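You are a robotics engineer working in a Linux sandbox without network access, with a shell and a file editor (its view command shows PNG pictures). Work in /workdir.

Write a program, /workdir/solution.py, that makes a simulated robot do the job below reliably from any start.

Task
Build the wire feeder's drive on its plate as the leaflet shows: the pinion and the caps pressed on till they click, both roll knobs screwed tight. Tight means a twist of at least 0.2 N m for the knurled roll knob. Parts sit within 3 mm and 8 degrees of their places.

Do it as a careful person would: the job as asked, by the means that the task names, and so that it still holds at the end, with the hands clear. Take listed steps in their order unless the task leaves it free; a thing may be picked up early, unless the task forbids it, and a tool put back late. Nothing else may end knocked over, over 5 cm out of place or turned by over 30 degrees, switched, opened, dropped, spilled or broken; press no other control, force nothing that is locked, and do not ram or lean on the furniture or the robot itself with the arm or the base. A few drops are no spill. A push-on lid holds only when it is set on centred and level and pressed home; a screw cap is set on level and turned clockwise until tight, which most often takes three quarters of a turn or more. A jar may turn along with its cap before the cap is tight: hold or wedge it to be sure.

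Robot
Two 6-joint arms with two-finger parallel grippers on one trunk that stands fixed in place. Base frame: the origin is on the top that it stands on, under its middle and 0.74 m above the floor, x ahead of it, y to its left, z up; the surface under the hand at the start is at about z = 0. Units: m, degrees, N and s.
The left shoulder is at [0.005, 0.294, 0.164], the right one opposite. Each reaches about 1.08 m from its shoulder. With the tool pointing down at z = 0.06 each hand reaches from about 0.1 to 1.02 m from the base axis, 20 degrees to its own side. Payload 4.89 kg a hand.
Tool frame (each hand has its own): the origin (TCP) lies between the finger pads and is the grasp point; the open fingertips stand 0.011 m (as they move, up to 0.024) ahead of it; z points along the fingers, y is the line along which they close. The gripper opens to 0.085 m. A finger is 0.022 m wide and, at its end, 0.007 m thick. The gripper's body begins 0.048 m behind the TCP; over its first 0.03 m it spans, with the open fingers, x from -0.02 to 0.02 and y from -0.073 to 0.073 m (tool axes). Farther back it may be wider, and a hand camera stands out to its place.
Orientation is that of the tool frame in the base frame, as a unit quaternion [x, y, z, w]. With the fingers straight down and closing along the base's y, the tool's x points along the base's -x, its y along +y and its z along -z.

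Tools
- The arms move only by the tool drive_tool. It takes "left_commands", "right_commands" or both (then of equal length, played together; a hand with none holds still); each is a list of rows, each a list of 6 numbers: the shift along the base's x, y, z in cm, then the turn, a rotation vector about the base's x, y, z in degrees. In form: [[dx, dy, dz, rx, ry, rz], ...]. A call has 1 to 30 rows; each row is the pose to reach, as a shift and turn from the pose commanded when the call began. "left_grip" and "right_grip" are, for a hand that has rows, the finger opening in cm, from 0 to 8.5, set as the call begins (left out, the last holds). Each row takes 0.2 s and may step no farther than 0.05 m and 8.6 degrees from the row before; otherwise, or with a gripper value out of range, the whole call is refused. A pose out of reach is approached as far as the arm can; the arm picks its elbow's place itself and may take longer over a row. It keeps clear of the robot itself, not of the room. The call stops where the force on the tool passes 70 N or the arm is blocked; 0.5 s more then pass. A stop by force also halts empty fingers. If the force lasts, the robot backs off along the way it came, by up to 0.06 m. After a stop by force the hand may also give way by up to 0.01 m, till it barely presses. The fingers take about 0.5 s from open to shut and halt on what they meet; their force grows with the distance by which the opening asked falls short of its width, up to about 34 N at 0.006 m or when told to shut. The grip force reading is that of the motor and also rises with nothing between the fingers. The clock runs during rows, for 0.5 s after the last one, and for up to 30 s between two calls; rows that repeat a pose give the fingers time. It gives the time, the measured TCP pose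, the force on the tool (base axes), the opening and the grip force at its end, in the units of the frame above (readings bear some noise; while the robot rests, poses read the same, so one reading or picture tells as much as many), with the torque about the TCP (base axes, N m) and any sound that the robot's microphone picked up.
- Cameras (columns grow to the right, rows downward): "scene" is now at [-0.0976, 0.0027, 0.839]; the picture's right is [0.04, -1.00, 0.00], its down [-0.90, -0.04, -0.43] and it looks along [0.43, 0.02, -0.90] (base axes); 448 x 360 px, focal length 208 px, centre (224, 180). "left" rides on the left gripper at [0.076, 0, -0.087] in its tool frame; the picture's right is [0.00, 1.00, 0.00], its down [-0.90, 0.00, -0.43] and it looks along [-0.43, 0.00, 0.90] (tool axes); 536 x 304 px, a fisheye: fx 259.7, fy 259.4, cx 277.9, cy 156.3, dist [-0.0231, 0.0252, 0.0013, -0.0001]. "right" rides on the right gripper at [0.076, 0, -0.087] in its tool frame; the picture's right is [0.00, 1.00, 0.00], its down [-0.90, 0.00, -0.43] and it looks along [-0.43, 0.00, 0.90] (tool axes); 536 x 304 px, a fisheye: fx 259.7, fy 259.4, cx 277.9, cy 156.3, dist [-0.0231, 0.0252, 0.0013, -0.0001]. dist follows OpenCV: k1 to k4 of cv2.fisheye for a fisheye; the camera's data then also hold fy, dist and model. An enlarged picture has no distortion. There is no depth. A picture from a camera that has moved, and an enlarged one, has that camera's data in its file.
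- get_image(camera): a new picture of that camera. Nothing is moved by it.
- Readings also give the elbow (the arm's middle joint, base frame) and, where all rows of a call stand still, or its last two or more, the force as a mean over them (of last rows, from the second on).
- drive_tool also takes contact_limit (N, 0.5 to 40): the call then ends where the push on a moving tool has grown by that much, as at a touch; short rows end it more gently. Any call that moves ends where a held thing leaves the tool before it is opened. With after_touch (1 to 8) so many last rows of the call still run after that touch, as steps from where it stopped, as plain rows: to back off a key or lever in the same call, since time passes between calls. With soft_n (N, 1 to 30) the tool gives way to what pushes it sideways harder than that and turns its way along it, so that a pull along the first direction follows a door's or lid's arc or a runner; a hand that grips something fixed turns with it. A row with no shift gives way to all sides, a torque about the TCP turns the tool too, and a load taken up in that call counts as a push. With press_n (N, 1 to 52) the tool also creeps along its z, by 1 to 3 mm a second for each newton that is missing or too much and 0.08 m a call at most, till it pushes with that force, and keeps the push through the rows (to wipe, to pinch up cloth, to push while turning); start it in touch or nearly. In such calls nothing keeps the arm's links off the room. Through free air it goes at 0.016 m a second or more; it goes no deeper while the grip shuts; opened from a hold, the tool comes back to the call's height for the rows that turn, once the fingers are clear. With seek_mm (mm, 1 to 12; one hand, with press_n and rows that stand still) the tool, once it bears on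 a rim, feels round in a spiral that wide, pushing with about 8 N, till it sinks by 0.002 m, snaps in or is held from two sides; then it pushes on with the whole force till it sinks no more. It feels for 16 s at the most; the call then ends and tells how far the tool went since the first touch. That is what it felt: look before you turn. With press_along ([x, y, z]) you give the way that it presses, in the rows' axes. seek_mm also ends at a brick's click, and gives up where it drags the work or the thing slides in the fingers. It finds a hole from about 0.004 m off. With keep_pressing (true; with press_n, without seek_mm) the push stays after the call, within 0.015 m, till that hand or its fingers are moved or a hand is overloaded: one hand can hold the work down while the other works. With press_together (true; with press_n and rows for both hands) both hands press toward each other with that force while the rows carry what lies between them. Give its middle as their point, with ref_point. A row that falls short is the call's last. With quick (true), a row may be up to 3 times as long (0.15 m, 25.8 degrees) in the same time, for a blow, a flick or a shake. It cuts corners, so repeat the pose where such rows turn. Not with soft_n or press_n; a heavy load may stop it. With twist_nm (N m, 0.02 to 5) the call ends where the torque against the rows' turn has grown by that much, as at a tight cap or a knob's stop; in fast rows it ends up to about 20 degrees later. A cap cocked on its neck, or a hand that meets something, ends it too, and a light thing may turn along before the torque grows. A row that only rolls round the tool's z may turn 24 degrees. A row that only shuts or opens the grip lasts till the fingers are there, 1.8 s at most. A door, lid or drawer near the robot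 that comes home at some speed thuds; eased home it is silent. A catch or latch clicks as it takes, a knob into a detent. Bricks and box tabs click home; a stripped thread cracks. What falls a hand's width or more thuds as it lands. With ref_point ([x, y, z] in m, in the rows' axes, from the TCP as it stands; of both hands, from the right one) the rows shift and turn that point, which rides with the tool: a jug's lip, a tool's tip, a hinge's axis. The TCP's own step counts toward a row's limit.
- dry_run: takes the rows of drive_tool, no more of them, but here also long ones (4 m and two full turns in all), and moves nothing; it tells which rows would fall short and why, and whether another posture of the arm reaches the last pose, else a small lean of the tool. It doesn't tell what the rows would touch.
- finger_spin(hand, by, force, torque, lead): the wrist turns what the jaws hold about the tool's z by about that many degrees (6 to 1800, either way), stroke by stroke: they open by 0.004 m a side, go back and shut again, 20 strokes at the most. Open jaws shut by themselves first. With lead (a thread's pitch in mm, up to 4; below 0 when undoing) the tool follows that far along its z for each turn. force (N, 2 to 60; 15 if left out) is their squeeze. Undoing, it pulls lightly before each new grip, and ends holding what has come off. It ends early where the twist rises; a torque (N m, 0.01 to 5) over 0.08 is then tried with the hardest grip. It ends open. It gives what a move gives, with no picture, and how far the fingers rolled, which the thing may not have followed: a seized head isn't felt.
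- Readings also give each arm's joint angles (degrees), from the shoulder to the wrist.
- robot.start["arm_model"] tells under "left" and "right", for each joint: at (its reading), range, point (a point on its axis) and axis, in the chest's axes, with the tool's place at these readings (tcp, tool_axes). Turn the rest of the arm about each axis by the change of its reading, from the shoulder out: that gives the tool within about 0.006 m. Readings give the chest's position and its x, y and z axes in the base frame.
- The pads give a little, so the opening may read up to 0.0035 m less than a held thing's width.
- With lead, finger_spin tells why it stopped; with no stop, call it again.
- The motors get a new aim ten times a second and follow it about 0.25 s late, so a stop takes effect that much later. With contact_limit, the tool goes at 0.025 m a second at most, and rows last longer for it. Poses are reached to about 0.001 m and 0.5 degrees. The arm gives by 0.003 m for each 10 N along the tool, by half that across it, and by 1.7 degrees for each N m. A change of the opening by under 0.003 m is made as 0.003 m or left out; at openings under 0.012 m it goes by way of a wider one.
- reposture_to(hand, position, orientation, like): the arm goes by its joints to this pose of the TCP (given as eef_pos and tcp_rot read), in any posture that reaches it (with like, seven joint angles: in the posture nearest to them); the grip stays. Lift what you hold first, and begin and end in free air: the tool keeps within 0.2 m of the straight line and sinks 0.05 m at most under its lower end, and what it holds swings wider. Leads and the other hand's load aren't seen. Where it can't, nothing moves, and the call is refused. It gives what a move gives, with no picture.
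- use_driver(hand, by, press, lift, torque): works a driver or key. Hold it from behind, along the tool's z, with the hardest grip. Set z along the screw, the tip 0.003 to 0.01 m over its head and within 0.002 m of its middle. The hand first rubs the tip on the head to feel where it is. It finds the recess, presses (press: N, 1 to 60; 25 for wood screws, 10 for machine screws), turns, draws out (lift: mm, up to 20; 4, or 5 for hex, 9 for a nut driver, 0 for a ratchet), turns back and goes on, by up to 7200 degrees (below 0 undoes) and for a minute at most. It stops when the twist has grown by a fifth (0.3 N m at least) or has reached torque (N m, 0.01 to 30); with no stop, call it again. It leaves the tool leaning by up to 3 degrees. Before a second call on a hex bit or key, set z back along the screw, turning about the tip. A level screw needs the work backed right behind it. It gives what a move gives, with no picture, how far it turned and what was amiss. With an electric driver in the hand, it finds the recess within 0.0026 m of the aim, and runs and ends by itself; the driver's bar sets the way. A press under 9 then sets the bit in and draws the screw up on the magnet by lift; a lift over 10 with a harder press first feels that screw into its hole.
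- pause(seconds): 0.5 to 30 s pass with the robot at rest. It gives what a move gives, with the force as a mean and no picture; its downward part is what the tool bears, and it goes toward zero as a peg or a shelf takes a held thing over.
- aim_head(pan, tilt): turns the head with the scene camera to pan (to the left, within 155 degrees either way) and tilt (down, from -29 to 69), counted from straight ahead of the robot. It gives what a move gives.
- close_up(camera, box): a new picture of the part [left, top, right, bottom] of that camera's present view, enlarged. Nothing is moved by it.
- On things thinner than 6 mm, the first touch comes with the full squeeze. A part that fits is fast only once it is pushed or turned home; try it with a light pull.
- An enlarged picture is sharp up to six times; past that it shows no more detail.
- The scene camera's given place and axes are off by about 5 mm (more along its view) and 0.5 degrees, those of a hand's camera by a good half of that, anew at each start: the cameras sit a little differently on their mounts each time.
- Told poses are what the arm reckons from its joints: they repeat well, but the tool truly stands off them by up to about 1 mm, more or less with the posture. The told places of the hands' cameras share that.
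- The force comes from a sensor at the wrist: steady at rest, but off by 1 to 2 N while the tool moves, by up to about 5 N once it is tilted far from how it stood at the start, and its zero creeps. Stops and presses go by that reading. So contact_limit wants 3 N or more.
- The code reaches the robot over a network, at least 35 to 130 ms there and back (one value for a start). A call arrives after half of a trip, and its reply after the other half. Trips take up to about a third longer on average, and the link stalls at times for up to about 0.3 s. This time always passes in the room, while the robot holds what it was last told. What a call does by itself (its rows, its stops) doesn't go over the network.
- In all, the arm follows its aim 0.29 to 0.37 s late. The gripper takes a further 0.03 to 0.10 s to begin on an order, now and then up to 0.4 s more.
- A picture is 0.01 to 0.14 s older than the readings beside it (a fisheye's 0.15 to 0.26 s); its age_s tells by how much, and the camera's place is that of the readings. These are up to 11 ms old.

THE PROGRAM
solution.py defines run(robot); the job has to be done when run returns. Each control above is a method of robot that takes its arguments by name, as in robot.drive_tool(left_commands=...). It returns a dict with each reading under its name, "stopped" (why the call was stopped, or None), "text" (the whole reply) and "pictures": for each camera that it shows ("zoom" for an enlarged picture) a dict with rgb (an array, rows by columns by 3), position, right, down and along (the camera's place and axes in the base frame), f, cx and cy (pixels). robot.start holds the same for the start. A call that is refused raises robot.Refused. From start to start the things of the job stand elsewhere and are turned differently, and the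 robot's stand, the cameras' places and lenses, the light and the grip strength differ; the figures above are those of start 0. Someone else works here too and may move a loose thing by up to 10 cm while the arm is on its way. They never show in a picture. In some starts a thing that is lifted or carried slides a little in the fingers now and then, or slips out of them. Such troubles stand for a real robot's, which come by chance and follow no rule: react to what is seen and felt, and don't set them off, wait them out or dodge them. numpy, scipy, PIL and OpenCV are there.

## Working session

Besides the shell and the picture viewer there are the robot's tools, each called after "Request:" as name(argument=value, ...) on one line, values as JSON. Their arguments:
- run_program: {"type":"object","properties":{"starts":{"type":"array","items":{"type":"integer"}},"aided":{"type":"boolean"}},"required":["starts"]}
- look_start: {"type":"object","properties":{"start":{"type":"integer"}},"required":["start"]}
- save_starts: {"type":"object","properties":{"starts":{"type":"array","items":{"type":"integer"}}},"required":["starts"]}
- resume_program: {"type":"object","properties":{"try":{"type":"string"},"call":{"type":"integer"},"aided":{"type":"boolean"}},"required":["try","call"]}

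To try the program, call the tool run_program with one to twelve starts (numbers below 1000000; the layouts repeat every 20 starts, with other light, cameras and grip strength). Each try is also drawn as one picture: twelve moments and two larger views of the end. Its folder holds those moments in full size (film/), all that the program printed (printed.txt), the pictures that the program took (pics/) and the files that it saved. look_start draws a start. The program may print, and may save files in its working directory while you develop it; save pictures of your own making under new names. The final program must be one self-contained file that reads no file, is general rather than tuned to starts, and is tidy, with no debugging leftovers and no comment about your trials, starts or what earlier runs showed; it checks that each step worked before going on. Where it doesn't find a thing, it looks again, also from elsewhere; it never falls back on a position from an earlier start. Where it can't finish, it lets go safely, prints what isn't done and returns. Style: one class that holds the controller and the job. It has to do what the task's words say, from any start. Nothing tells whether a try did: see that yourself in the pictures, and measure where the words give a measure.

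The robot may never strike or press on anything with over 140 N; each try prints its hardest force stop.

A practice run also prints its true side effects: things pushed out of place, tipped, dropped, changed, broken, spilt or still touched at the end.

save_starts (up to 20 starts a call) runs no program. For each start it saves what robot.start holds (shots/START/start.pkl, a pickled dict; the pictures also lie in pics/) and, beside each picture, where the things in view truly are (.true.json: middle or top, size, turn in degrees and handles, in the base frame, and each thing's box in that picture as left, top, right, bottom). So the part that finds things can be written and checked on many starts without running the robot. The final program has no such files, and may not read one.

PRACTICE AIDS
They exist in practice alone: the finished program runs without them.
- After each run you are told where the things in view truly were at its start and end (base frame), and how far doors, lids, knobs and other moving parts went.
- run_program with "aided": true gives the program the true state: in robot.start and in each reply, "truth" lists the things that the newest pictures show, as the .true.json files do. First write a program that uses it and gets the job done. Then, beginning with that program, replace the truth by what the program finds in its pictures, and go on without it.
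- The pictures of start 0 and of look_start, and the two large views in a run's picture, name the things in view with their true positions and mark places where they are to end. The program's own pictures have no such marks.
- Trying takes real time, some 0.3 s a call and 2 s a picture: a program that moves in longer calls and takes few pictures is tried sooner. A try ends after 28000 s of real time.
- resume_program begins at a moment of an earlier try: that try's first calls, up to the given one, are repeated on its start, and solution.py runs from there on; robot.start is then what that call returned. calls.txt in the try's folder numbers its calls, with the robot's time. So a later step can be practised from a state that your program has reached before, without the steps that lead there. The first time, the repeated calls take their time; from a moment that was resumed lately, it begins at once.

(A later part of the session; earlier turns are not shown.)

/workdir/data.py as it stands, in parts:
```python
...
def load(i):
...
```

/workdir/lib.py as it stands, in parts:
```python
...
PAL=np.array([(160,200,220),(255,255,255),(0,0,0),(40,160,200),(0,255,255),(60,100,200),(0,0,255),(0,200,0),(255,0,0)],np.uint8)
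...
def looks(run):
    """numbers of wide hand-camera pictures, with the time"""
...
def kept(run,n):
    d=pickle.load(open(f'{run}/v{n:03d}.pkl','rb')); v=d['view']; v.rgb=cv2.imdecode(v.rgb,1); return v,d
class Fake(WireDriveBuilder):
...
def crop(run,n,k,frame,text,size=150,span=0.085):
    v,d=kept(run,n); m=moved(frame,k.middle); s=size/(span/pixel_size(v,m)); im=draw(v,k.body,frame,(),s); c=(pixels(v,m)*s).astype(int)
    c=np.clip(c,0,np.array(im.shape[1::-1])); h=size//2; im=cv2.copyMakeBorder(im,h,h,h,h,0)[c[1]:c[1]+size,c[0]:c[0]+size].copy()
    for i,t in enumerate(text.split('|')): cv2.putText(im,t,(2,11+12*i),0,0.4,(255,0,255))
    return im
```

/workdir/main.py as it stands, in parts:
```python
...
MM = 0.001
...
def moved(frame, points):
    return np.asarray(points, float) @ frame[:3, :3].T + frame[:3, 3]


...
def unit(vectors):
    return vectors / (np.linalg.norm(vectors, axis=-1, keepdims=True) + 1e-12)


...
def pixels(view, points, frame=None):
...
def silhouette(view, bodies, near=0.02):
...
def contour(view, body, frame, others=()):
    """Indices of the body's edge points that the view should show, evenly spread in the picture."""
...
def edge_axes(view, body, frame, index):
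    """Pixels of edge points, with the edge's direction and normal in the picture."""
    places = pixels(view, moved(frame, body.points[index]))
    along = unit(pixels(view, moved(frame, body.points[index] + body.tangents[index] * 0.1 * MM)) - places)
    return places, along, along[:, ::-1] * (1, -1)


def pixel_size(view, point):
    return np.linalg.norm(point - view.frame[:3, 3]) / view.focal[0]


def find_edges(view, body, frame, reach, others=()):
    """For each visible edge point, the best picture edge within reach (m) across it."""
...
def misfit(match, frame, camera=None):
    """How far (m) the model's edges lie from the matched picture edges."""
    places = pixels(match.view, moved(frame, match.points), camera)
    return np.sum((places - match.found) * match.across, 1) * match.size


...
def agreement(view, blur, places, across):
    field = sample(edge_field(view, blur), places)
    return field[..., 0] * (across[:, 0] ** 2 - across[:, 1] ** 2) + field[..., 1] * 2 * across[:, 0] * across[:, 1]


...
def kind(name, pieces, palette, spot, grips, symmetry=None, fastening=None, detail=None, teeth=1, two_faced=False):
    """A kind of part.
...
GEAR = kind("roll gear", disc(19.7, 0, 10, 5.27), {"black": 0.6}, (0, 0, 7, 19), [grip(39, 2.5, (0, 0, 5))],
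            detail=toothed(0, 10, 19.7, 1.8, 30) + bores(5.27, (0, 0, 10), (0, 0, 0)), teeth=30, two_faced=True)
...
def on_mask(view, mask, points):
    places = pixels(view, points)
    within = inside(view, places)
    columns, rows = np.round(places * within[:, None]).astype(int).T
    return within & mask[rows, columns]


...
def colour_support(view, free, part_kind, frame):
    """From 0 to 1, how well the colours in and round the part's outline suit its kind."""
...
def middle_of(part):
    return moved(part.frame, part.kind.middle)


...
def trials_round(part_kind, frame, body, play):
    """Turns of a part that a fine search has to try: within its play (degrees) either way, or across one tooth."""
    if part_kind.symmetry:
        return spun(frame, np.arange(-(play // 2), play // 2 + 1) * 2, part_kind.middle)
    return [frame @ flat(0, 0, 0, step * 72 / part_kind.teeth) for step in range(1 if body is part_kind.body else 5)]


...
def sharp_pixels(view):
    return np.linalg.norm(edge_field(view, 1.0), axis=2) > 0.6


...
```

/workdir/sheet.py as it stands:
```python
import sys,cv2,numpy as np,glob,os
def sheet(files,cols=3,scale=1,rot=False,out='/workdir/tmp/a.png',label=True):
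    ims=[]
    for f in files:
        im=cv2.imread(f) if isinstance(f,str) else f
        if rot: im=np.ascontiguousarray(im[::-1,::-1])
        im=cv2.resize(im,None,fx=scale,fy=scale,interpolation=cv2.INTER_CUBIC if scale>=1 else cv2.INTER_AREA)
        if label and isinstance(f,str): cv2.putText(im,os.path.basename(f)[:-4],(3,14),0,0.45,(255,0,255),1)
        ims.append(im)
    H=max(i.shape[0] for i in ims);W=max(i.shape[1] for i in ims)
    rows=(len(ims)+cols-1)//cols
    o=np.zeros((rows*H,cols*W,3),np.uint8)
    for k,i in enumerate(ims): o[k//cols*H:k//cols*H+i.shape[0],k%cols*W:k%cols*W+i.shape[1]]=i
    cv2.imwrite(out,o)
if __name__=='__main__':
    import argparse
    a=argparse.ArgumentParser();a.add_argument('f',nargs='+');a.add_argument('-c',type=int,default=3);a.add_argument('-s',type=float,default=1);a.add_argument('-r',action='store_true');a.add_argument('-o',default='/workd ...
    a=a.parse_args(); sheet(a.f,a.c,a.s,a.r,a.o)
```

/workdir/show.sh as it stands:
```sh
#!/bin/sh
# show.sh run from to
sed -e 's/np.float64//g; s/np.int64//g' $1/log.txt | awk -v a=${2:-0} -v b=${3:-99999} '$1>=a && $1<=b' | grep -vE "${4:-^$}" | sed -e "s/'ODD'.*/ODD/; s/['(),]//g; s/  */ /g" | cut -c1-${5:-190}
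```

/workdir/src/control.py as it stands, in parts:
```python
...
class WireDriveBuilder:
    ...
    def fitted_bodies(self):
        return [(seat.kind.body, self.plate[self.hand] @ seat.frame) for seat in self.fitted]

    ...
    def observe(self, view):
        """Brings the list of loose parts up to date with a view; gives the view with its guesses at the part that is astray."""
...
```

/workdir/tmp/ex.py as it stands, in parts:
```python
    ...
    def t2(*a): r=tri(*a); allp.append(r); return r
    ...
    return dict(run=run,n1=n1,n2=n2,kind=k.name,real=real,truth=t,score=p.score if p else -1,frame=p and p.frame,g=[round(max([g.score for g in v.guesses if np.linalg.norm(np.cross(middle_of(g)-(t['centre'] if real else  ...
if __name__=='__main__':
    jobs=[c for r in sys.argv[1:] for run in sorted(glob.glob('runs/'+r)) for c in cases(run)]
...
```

```bash
cd /workdir; grep -n "SEAT" runs/021_start1/log.txt; ./show.sh runs/021_start1 180 700 "observe|look_at|reaches|spare_place|locate pick|plan_fit" 170 | head -90
```

```text
19:  79.2    82 SEAT 0 motor pinion
52: 173.9   172 SEAT 1 left roll gear
191: 560.5   563 SEAT 2 right roll gear
258: 723.0   732 SEAT 3 outlet guide
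312: 875.0   885 SEAT 4 centre guide
389:1106.9  1144 SEAT 5 inlet guide
 182.8 180 find roll gear [344.4 -159.7 5.0] tilt 0.0 score 0.9 truth [0.6 -0.3 -0.0] 0 None
 192.3 189 feel_down -0.4 0.0493
 195.1 191 !! call RuntimeError it slipped out of the fingers
 195.1 191 !! pick RuntimeError it slipped out of the fingers
 197.8 193 let_go 
 200.7 199 recover cpu 2.0
 212.8 214 examine roll gear [352.5 -161.4 5.0] tilt 0.0 score 0.75 truth [-0.5 -0.6 0.0] 0 None cpu 4.9
 212.8 214 find roll gear [352.5 -161.4 5.0] tilt 0.0 score 0.75 truth [-0.5 -0.6 0.0] 0 None cpu 4.9
 225.2 223 feel_down -1.1 0.0488
 228.1 226 pick 0.0393
 231.8 230 STAGED DROP left roll gear 0.89 [297.6 15.9 143.5 78.1 -0.1]
 236.7 234 !! call RuntimeError it slipped out of the fingers
 239.4 236 let_go 
 242.2 243 recover cpu 2.5
 259.9 262 examine none cpu 6.2
 273.3 278 examine roll gear [419.1 120.4 5.0] tilt 0.0 score 0.74 truth [0.9 0.6 0.0] 0 None cpu 4.7
 273.3 278 find roll gear [419.1 120.4 5.0] tilt 0.0 score 0.74 truth [0.9 0.6 0.0] 0 None cpu 10.9
 289.9 291 feel_down -1.1 0.0493
 292.9 294 pick 0.0385
 299.9 303 locate aim o32 q 0.92 shift [-0.8 0.0 0.0] yaw -0.2 tilt 0.5 truth [0.5 -1.2 -0.2] 0 None
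 299.9 303 aim [289.9 38.0 90.6 -89.8 0.3] 2.5
 306.0 309 feel_down 19.1 0.0385
 308.4 311 call drive_tool 10 None None [290.1 38.8 107.1] [-1.6 6.5 8.4] 0.0385
 310.7 314 call drive_tool 10 None None [290.1 38.8 107.0] [-1.6 6.4 8.7] 0.0385
 313.2 318 locate aim o33 q 0.47 shift [0.4 0.0 0.3] yaw 0.2 tilt 0.5 truth [0.6 -1.2 0.5] 10 None
 313.2 318 aim [289.6 37.8 90.4 -89.8 0.2] 2.3
 317.8 322 feel_down 24.6 0.0385
 322.4 327 call drive_tool 10 stopped in row 8 left hand: it sank and bears again or is held from two sides; the commanded pose is now the measured one None None [289.7 3
 324.8 329 call drive_tool 10 None None [289.7 38.9 106.5] [-1.2 1.8 8.5] 0.0385
 327.3 332 locate aim o34 q 0.49 shift [0.0 0.0 0.2] yaw -0.4 tilt 0.1 truth [0.7 -0.0 0.9] 9 None
 327.3 333 aim [289.6 37.7 89.9 -89.8 0.2] 1.8
 333.0 338 feel_down 24.6 0.0385
 337.9 342 call drive_tool 10 stopped in row 8 left hand: it sank and bears again or is held from two sides; the commanded pose is now the measured one None None [290.1 3
 340.2 345 call drive_tool 10 None None [290.1 38.9 106.2] [-1.3 1.7 8.8] 0.0385
 341.4 346 !! insert RuntimeError it does not go on to its place
 351.2 355 feel_down 3.9 0.0385
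 354.1 357 set_aside [159.4 115.2 69.0 -39.8 0.2]
 356.7 358 let_go 
 356.7 358 recover 
 367.1 371 examine none cpu 4.7
 380.5 385 examine none cpu 4.9
 395.3 397 examine roll gear [159.3 115.0 5.0] tilt 0.0 score 0.82 truth [0.7 0.0 0.0] 0 None cpu 2.4
 395.3 397 find roll gear [159.3 115.0 5.0] tilt 0.0 score 0.82 truth [0.7 0.0 0.0] 0 None cpu 12.1
 406.9 406 feel_down -0.8 0.0488
 409.8 409 pick 0.0393
 415.0 416 locate aim o42 q 0.91 shift [-0.6 0.0 -0.3] yaw 8.4 tilt 0.2 truth [0.9 -0.4 0.7] 0 None
 415.0 416 aim [290.0 37.1 91.0 -93.2 0.4] 2.9
 421.2 421 feel_down 16.3 0.0387
 423.6 424 call drive_tool 10 None None [290.1 38.2 107.1] [-0.8 5.4 9.1] 0.0387
 426.0 427 locate aim o43 q 0.49 shift [0.1 -0.0 -0.5] yaw -0.4 tilt 0.3 truth [0.8 -0.9 1.3] 10 None
 426.0 427 aim [289.8 37.3 91.6 -93.4 0.4] 3.5
 430.6 431 feel_down 23.7 0.0387
 433.8 434 call drive_tool 10 stopped in row 8 left hand: it sank and bears again or is held from two sides; the commanded pose is now the measured one None None [289.9 3
 436.1 437 call drive_tool 10 None None [289.9 38.3 106.8] [-1.3 1.6 9.2] 0.0387
 438.5 440 locate aim o44 q 0.48 shift [0.3 -0.0 1.8] yaw -0.9 tilt 0.1 truth [0.3 -1.0 -0.5] 10 None
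 438.5 440 aim [289.6 37.0 89.9 -93.4 0.4] 1.8
 443.6 444 feel_down 33.5 0.0387
 447.7 450 call drive_tool 10 stopped in row 8 left hand: it sank and bears again or is held from two sides; the commanded pose is now the measured one None None [289.8 3
 450.1 453 call drive_tool 10 None None [289.8 38.1 106.0] [-2.4 2.9 10.7] 0.0385
 451.3 454 !! insert RuntimeError it does not go on to its place
 460.6 463 feel_down 4.0 0.0385
 463.5 465 set_aside [143.5 89.1 68.4 -60.1 0.2]
 466.1 466 let_go 
 466.1 466 recover 
 475.5 479 examine none cpu 4.4
 487.3 490 examine roll gear [142.7 89.1 5.0] tilt 0.0 score 0.75 truth [0.3 -0.1 0.0] 0 None cpu 1.6
 487.3 490 find roll gear [142.7 89.1 5.0] tilt 0.0 score 0.75 truth [0.3 -0.1 0.0] 0 None cpu 6.1
 499.4 499 feel_down -1.4 0.0488
 502.3 502 pick 0.0393
 507.3 508 locate aim o50 q 0.93 shift [-0.4 -0.0 -0.3] yaw -0.1 tilt 0.3 truth [0.9 -0.0 0.5] 0 None
 507.3 508 aim [289.8 37.6 90.4 -89.7 0.4] 2.3
 513.7 514 feel_down 16.2 0.0393
 516.1 517 call drive_tool 10 None None [289.9 38.6 106.4] [-1.8 5.8 8.5] 0.0393
 518.5 520 locate aim o51 q 0.49 shift [0.2 -0.0 -0.6] yaw -0.1 tilt 0.5 truth [0.7 0.1 1.1] 11 None
 518.5 520 aim [289.7 37.7 90.8 -89.7 0.3] 2.7
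 522.1 523 feel_down 22.6 0.0393
 528.9 532 call drive_tool 10 stopped in row 8 left hand: it sank and bears again or is held from two sides; the commanded pose is now the measured one None None [290.2 3
 531.3 534 call drive_tool 10 None None [290.1 38.7 106.2] [-1.9 2.0 8.1] 0.0393
 533.7 538 locate aim o52 q 0.54 shift [-0.1 0.0 0.4] yaw 0.4 tilt 0.2 truth [0.8 -0.0 1.3] 10 None
 533.7 538 aim [289.8 37.7 90.7 -89.8 0.3] 2.6
 537.6 541 feel_down 15.8 0.0393
 543.7 548 call drive_tool 10 stopped in row 8 left hand: it sank and bears again or is held from two sides; the commanded pose is now the measured one None None [289.7 3
 544.8 549 !! insert RuntimeError it does not go on to its place
 544.8 549 GAVE UP left roll gear the left roll gear could not be fitted
 554.0 559 feel_down 4.0 0.0393
 556.9 561 set_aside [142.4 90.0 69.4 -60.0 0.4]
 559.5 562 let_go 
 560.5 563 SEAT 2 right roll gear
 569.1 575 examine none cpu 4.6
 578.9 585 examine roll gear [142.1 90.0 5.0] tilt 0.0 score 0.8 truth [0.9 -0.0 0.0] 0 None cpu 1.8
```

```bash
cd /workdir && ./show.sh runs/021_start1 238 275 "zzz" 330 | grep -E "observe|look_at"; rm -f tmp/a.png; python - <<'E'
from lib import *
ims=[cv2.resize(cv2.imread(f),(420,420)) for n in (26,27,28,32,33,41) for f in glob.glob('runs/021_start1/o%03d*'%n)]
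sheet(ims,3)
E
```

```text
 242.2 243 observe o26 19 guesses [0.65 0.64 0.63 0.57] ODD
 242.2 243 look_at right [297.7 15.8 123.7] [293.4 5.1 267.0 61.4 -11.9] True cpu 2.5
 253.8 254 observe o27 19 guesses [0.68 0.67 0.65 0.62] ODD
 253.8 254 look_at left [379.8 81.2 86.5] [372.9 88.2 266.8 -46.4 -11.9] True cpu 3.2
 259.9 262 observe o28 19 guesses [0.85 0.82 0.81 0.81] ODD
 259.9 262 look_at left [379.8 81.2 86.5] [441.8 15.8 243.5 -46.9 -45.1] True cpu 2.7
 266.8 269 observe o29 19 guesses [0.83 0.78 0.68 0.67] ODD
 266.8 269 look_at left [419.2 117.9 12.8] [404.9 199.4 161.3 -80.0 12.1] True cpu 2.1
 273.3 277 observe o30 19 guesses [0.79 0.76 0.73 0.71] ODD
 273.3 277 look_at left [419.2 117.9 12.8] [463.5 134.7 175.1 -160.0 -0.1] True cpu 2.2
```

View /workdir/tmp/a.png

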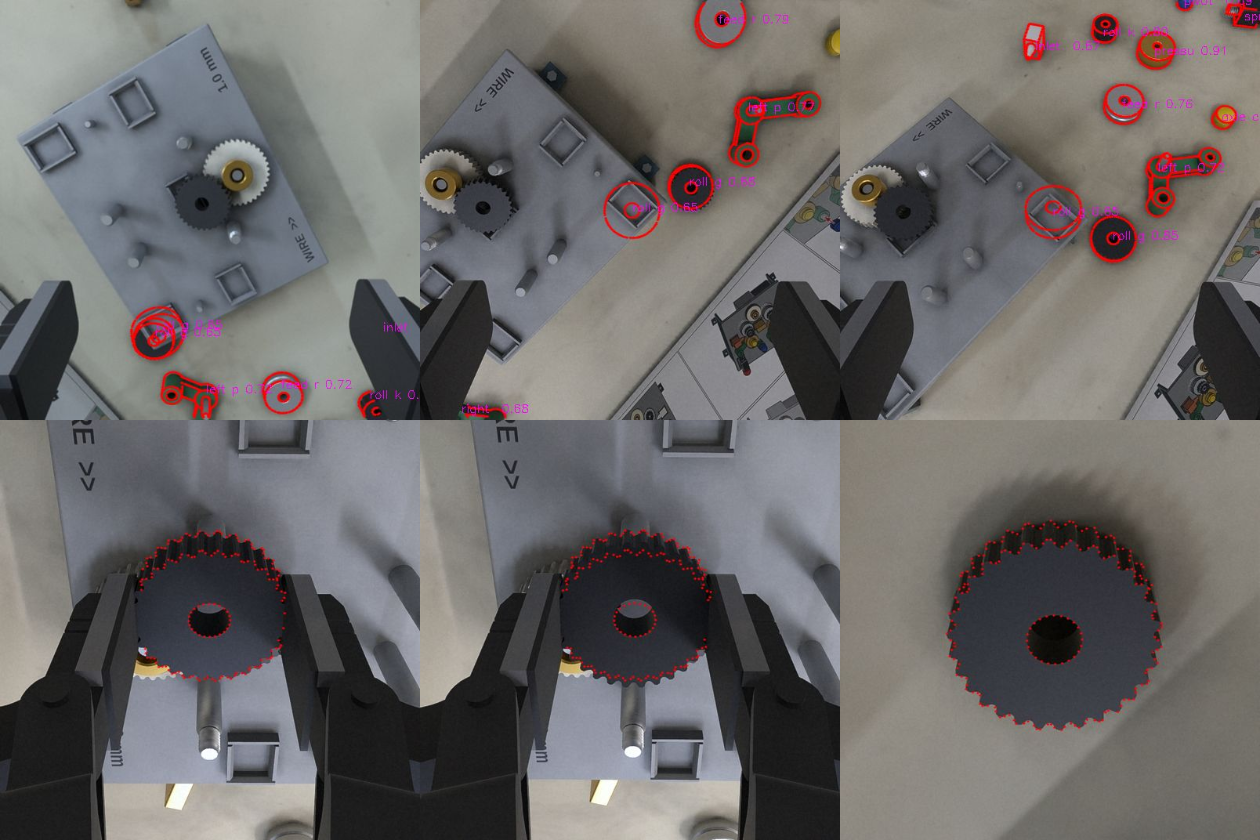

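```bash
cd /workdir && cat > tmp/t1.py <<'E'
from lib import *
run=sys.argv[1]; ims=[]
for n in map(int,sys.argv[3:]):
    v,d=kept(run,n); b=Fake(d); v=b.observe(v); k=b.astray
    pt=np.array(eval(sys.argv[2]))/1000
    t=min([t for t in d['truth']],key=lambda t:np.linalg.norm(t['centre']-pt)); print(t['name'],t['centre'],t['tilt'])
    gs=[g for g in v.guesses if np.linalg.norm(np.cross(middle_of(g)-t['centre'],unit(middle_of(g)-v.frame[:3,3])))<0.02]
    print(n,[(round(g.score,2),round(colour_support(v,v.in_sight,k,g.frame),2),round(np.degrees(np.arccos(g.frame[2,2])))) for g in gs[:6]])
    ims+=[crop(run,n,k,g.frame,'%.2f'%g.score,200) for g in gs[:3]]
    c=pixels(v,t['centre']).astype(int); L=PAL[v.labels].copy(); L[v.outlines]=(255,0,255); L[sharp_pixels(v)&~v.outlines]=(0,160,0)
    ims+=[cv2.resize(L[max(0,c[1]-60):c[1]+60,max(0,c[0]-60):c[0]+60],(200,200),interpolation=0)]
sheet(ims,4)
E
rm -f tmp/a.png; python tmp/t1.py runs/021_start1 300,10,80 26 27 28 | sed 's/np.float..//g; s/[()]//g'
```

```text
roll gear [0.299, 0.006, 0.08] 13
26 [0.38, 0.91, 4, 0.38, 0.89, 14, 0.36, 0.91, 30, 0.33, 0.84, 17, 0.19, 0.79, 39, 0.19, 0.77, 3]
roll gear [0.299, 0.006, 0.08] 13
27 [0.45, 0.95, 13, 0.42, 0.95, 11, 0.36, 0.97, 24, 0.14, 0.95, 46]
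roll gear [0.299, 0.006, 0.08] 13
28 [0.35, 0.92, 91, 0.33, 0.85, 9, 0.32, 0.84, 9, 0.32, 0.81, 34, 0.31, 0.79, 46, 0.26, 0.81, 31]
```

View /workdir/tmp/a.png

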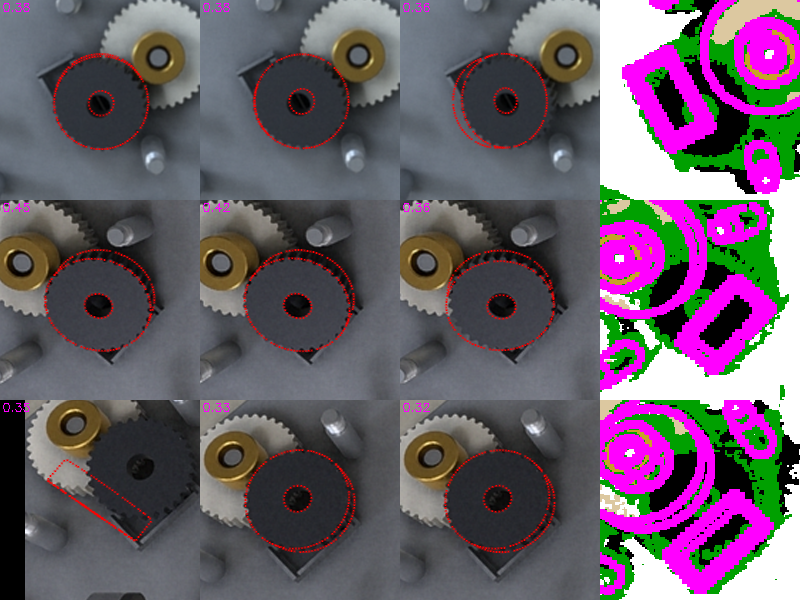

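```bash
cd /workdir && cat > tmp/t2.py <<'E'
from lib import *
from multiprocessing import Pool
def variants(view,k,frame):
    out=[]; sup=colour_support(view,view.in_sight,k,frame)
    for v,body,blur in ((view,k.body,1.0),(view,k.body,1.5),(view,k.body,2.0),(view,k.looks[-1],1.0),(view.source,k.looks[-1],1.0)):
        best=0
        for trial in trials_round(k,frame,body,0):
            whole=contour(view,body,trial); pts=moved(trial,body.points[whole]); fresh=whole[on_mask(view,~view.outlines,pts)]
            if len(fresh)>12:
                pl,_,ac=edge_axes(v,body,trial,fresh); best=max(best,agreement(v,blur,pl[None],ac).sum()/max(len(fresh),0.5*len(whole)))
        out.append(best*sup)
    return out
def job(a):
    run,n=a; cv2.setNumThreads(1); v,d=kept(run,n)
    if d.get('astray')!='roll gear' or v.frame[2,3]>0.6: return []
    b=Fake(d); v=b.observe(v); k=GEAR
    if not v: return []
    fit_=[moved(f,s.kind.middle) for s,(_,f) in zip(b.fitted,b.fitted_bodies())]
    ts=[t for t in d['truth'] if t['name']=='roll gear' and all(np.linalg.norm(t['centre']-m)>0.006 for m in fit_)]
    res=[]
    for g in v.guesses:
        if g.score<0.15: continue
        m=middle_of(g); ray=unit(m-v.frame[:3,3]); t=min(ts,key=lambda t:np.linalg.norm(np.cross(t['centre']-m,ray)),default=None)
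        e=np.linalg.norm(np.cross(t['centre']-m,ray)) if t else 1
        res.append((run,n,'false' if e>0.02 else 'near' if e>0.005 else 'plate' if t['centre'][2]>0.05 else 'bench',t and tuple(t['centre']),variants(v,k,g.frame)))
    return res
if __name__=='__main__':
    jobs=[(os.path.dirname(f),int(os.path.basename(f)[1:4])) for f in sorted(glob.glob('runs/021*/o*_observe.jpg'))]
    with Pool(2) as p: R=sum(p.map(job,jobs,2),[])
    pickle.dump(R,open('tmp/t2.pkl','wb'))
    for cls in ('false','plate','bench'):
        G={}
        for r in R:
            if r[2]==cls: G.setdefault((r[0],r[1],cls!='false' and r[3]),[]).append(r[4])
        A=np.array([np.max(g,0) for g in G.values()]); print(cls,len(A)); print(np.percentile(A,(5,25,50,75,95),axis=0).round(2))
E
time python tmp/t2.py
```

```text
false 52
[[0.25 0.29 0.31 0.12 0.12]
 [0.35 0.39 0.41 0.3  0.26]
 [0.43 0.47 0.5  0.39 0.36]
 [0.51 0.57 0.58 0.48 0.46]
 [0.61 0.72 0.78 0.6  0.59]]
plate 17
[[0.25 0.38 0.46 0.14 0.13]
 [0.38 0.53 0.58 0.28 0.29]
 [0.49 0.64 0.69 0.34 0.36]
 [0.57 0.67 0.74 0.39 0.4 ]
 [0.64 0.75 0.82 0.44 0.45]]
bench 51
[[0.67 0.8  0.81 0.32 0.37]
 [0.8  0.87 0.89 0.35 0.42]
 [0.83 0.91 0.94 0.38 0.47]
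 [0.85 0.94 0.96 0.42 0.53]
 [0.89 0.96 0.97 0.46 0.6 ]]
real	1m1.815s
user	2m0.463s
sys	0m1.511s
```

```bash
cd /workdir && sed -i "s/t and tuple(t\['centre'\]),variants(v,k,g.frame))/t and tuple(t['centre']),variants(v,k,g.frame),g.frame)/" tmp/t2.py && python tmp/t2.py >/dev/null; rm -f tmp/a.png; python - <<'E'
from lib import *
R=pickle.load(open('tmp/t2.pkl','rb')); G={}
for r in R:
    if r[2]=='false': G.setdefault(r[:2],[]).append(r)
B=sorted((max(g,key=lambda r:r[4][1]) for g in G.values()),key=lambda r:-r[4][1])[:32]
sheet([crop(r[0],r[1],GEAR,r[5],'%.2f'%r[4][1],150) for r in B],8)
E
```

```text
(no output)
```

View /workdir/tmp/a.png

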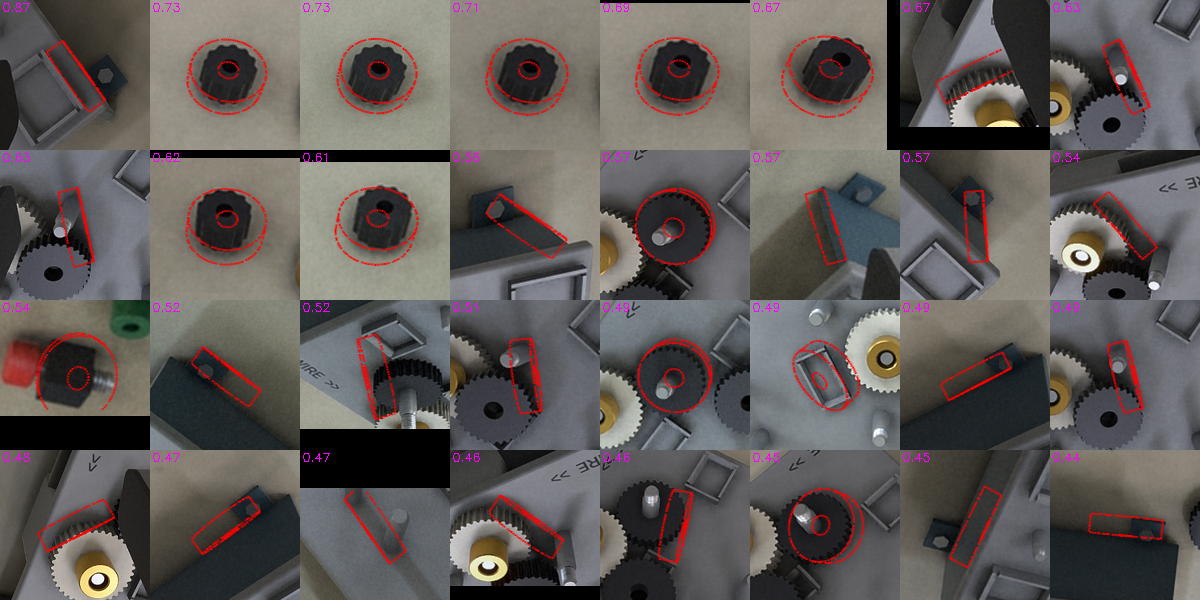

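```bash
cd /workdir && cat > tmp/t3.py <<'E'
from lib import *
from multiprocessing import Pool
R=pickle.load(open('tmp/t2.pkl','rb')); k=GEAR
def job(key):
    run,n=key; cv2.setNumThreads(1); v0,d=kept(run,n); b=Fake(d); b.astray=None; view=b.observe(v0); out=[]
    for r in R:
        if r[:2]!=key: continue
        frame=r[5]; sup=colour_support(view,view.in_sight,k,frame); f=[]
        for v,body,reach in ((view,k.body,2),(v0,k.looks[-1],1.2),(v0,k.looks[-1],2.5)):
            best=0
            for trial in trials_round(k,frame,body,0):
                m=find_edges(v,body,trial,reach*MM)
                if m:
                    fresh=on_mask(view,~view.outlines,moved(trial,m.points)); good=m.weight*(np.abs(misfit(m,trial))<(1.3 if body is k.body else 0.9)*m.size)
                    best=max(best,good@fresh/max(fresh.sum(),0.5*len(fresh)))
            f.append(best*sup)
        area=silhouette(view,[(k.body,frame)]).sum()*pixel_size(view,frame[:3,3])**2/(np.pi*k.radius**2)
        a=min(1,area/0.7)**0.7
        out.append((r[0],r[1],r[2],r[3],[r[4][0]*a,r[4][1]*a]+f+[f[0]*a,f[1]*a,np.sqrt(f[1]*r[4][1])*a],frame))
    return out
if __name__=='__main__':
    with Pool(2) as p: Q=sum(p.map(job,sorted({r[:2] for r in R})),[])
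    pickle.dump(Q,open('tmp/t3.pkl','wb'))
    for cls in ('false','plate','bench'):
        G={}
        for r in Q:
            if r[2]==cls: G.setdefault((r[0],r[1],cls!='false' and r[3]),[]).append(r[4])
        A=np.array([np.max(g,0) for g in G.values()]); print(cls,len(A)); print(np.percentile(A,(5,25,50,75,95),axis=0).round(2))
E
time python tmp/t3.py
```

```text
false 52
[[0.18 0.22 0.18 0.16 0.16 0.16 0.12 0.16]
 [0.27 0.32 0.29 0.23 0.22 0.23 0.2  0.24]
 [0.34 0.37 0.39 0.34 0.33 0.3  0.25 0.28]
 [0.42 0.49 0.47 0.42 0.42 0.33 0.29 0.34]
 [0.6  0.7  0.54 0.52 0.52 0.4  0.35 0.39]]
plate 17
[[0.25 0.38 0.34 0.3  0.29 0.34 0.3  0.36]
 [0.38 0.53 0.48 0.41 0.41 0.48 0.41 0.46]
 [0.49 0.64 0.52 0.47 0.47 0.52 0.47 0.52]
 [0.57 0.67 0.71 0.53 0.52 0.71 0.53 0.61]
 [0.64 0.75 0.81 0.62 0.61 0.81 0.62 0.64]]
bench 51
[[0.67 0.8  0.67 0.48 0.47 0.67 0.48 0.64]
 [0.8  0.87 0.78 0.59 0.58 0.78 0.59 0.72]
 [0.83 0.91 0.87 0.66 0.65 0.87 0.66 0.77]
 [0.85 0.94 0.91 0.74 0.73 0.91 0.74 0.81]
 [0.89 0.96 0.95 0.79 0.78 0.95 0.79 0.85]]
real	0m27.127s
user	0m50.370s
sys	0m1.092s
```

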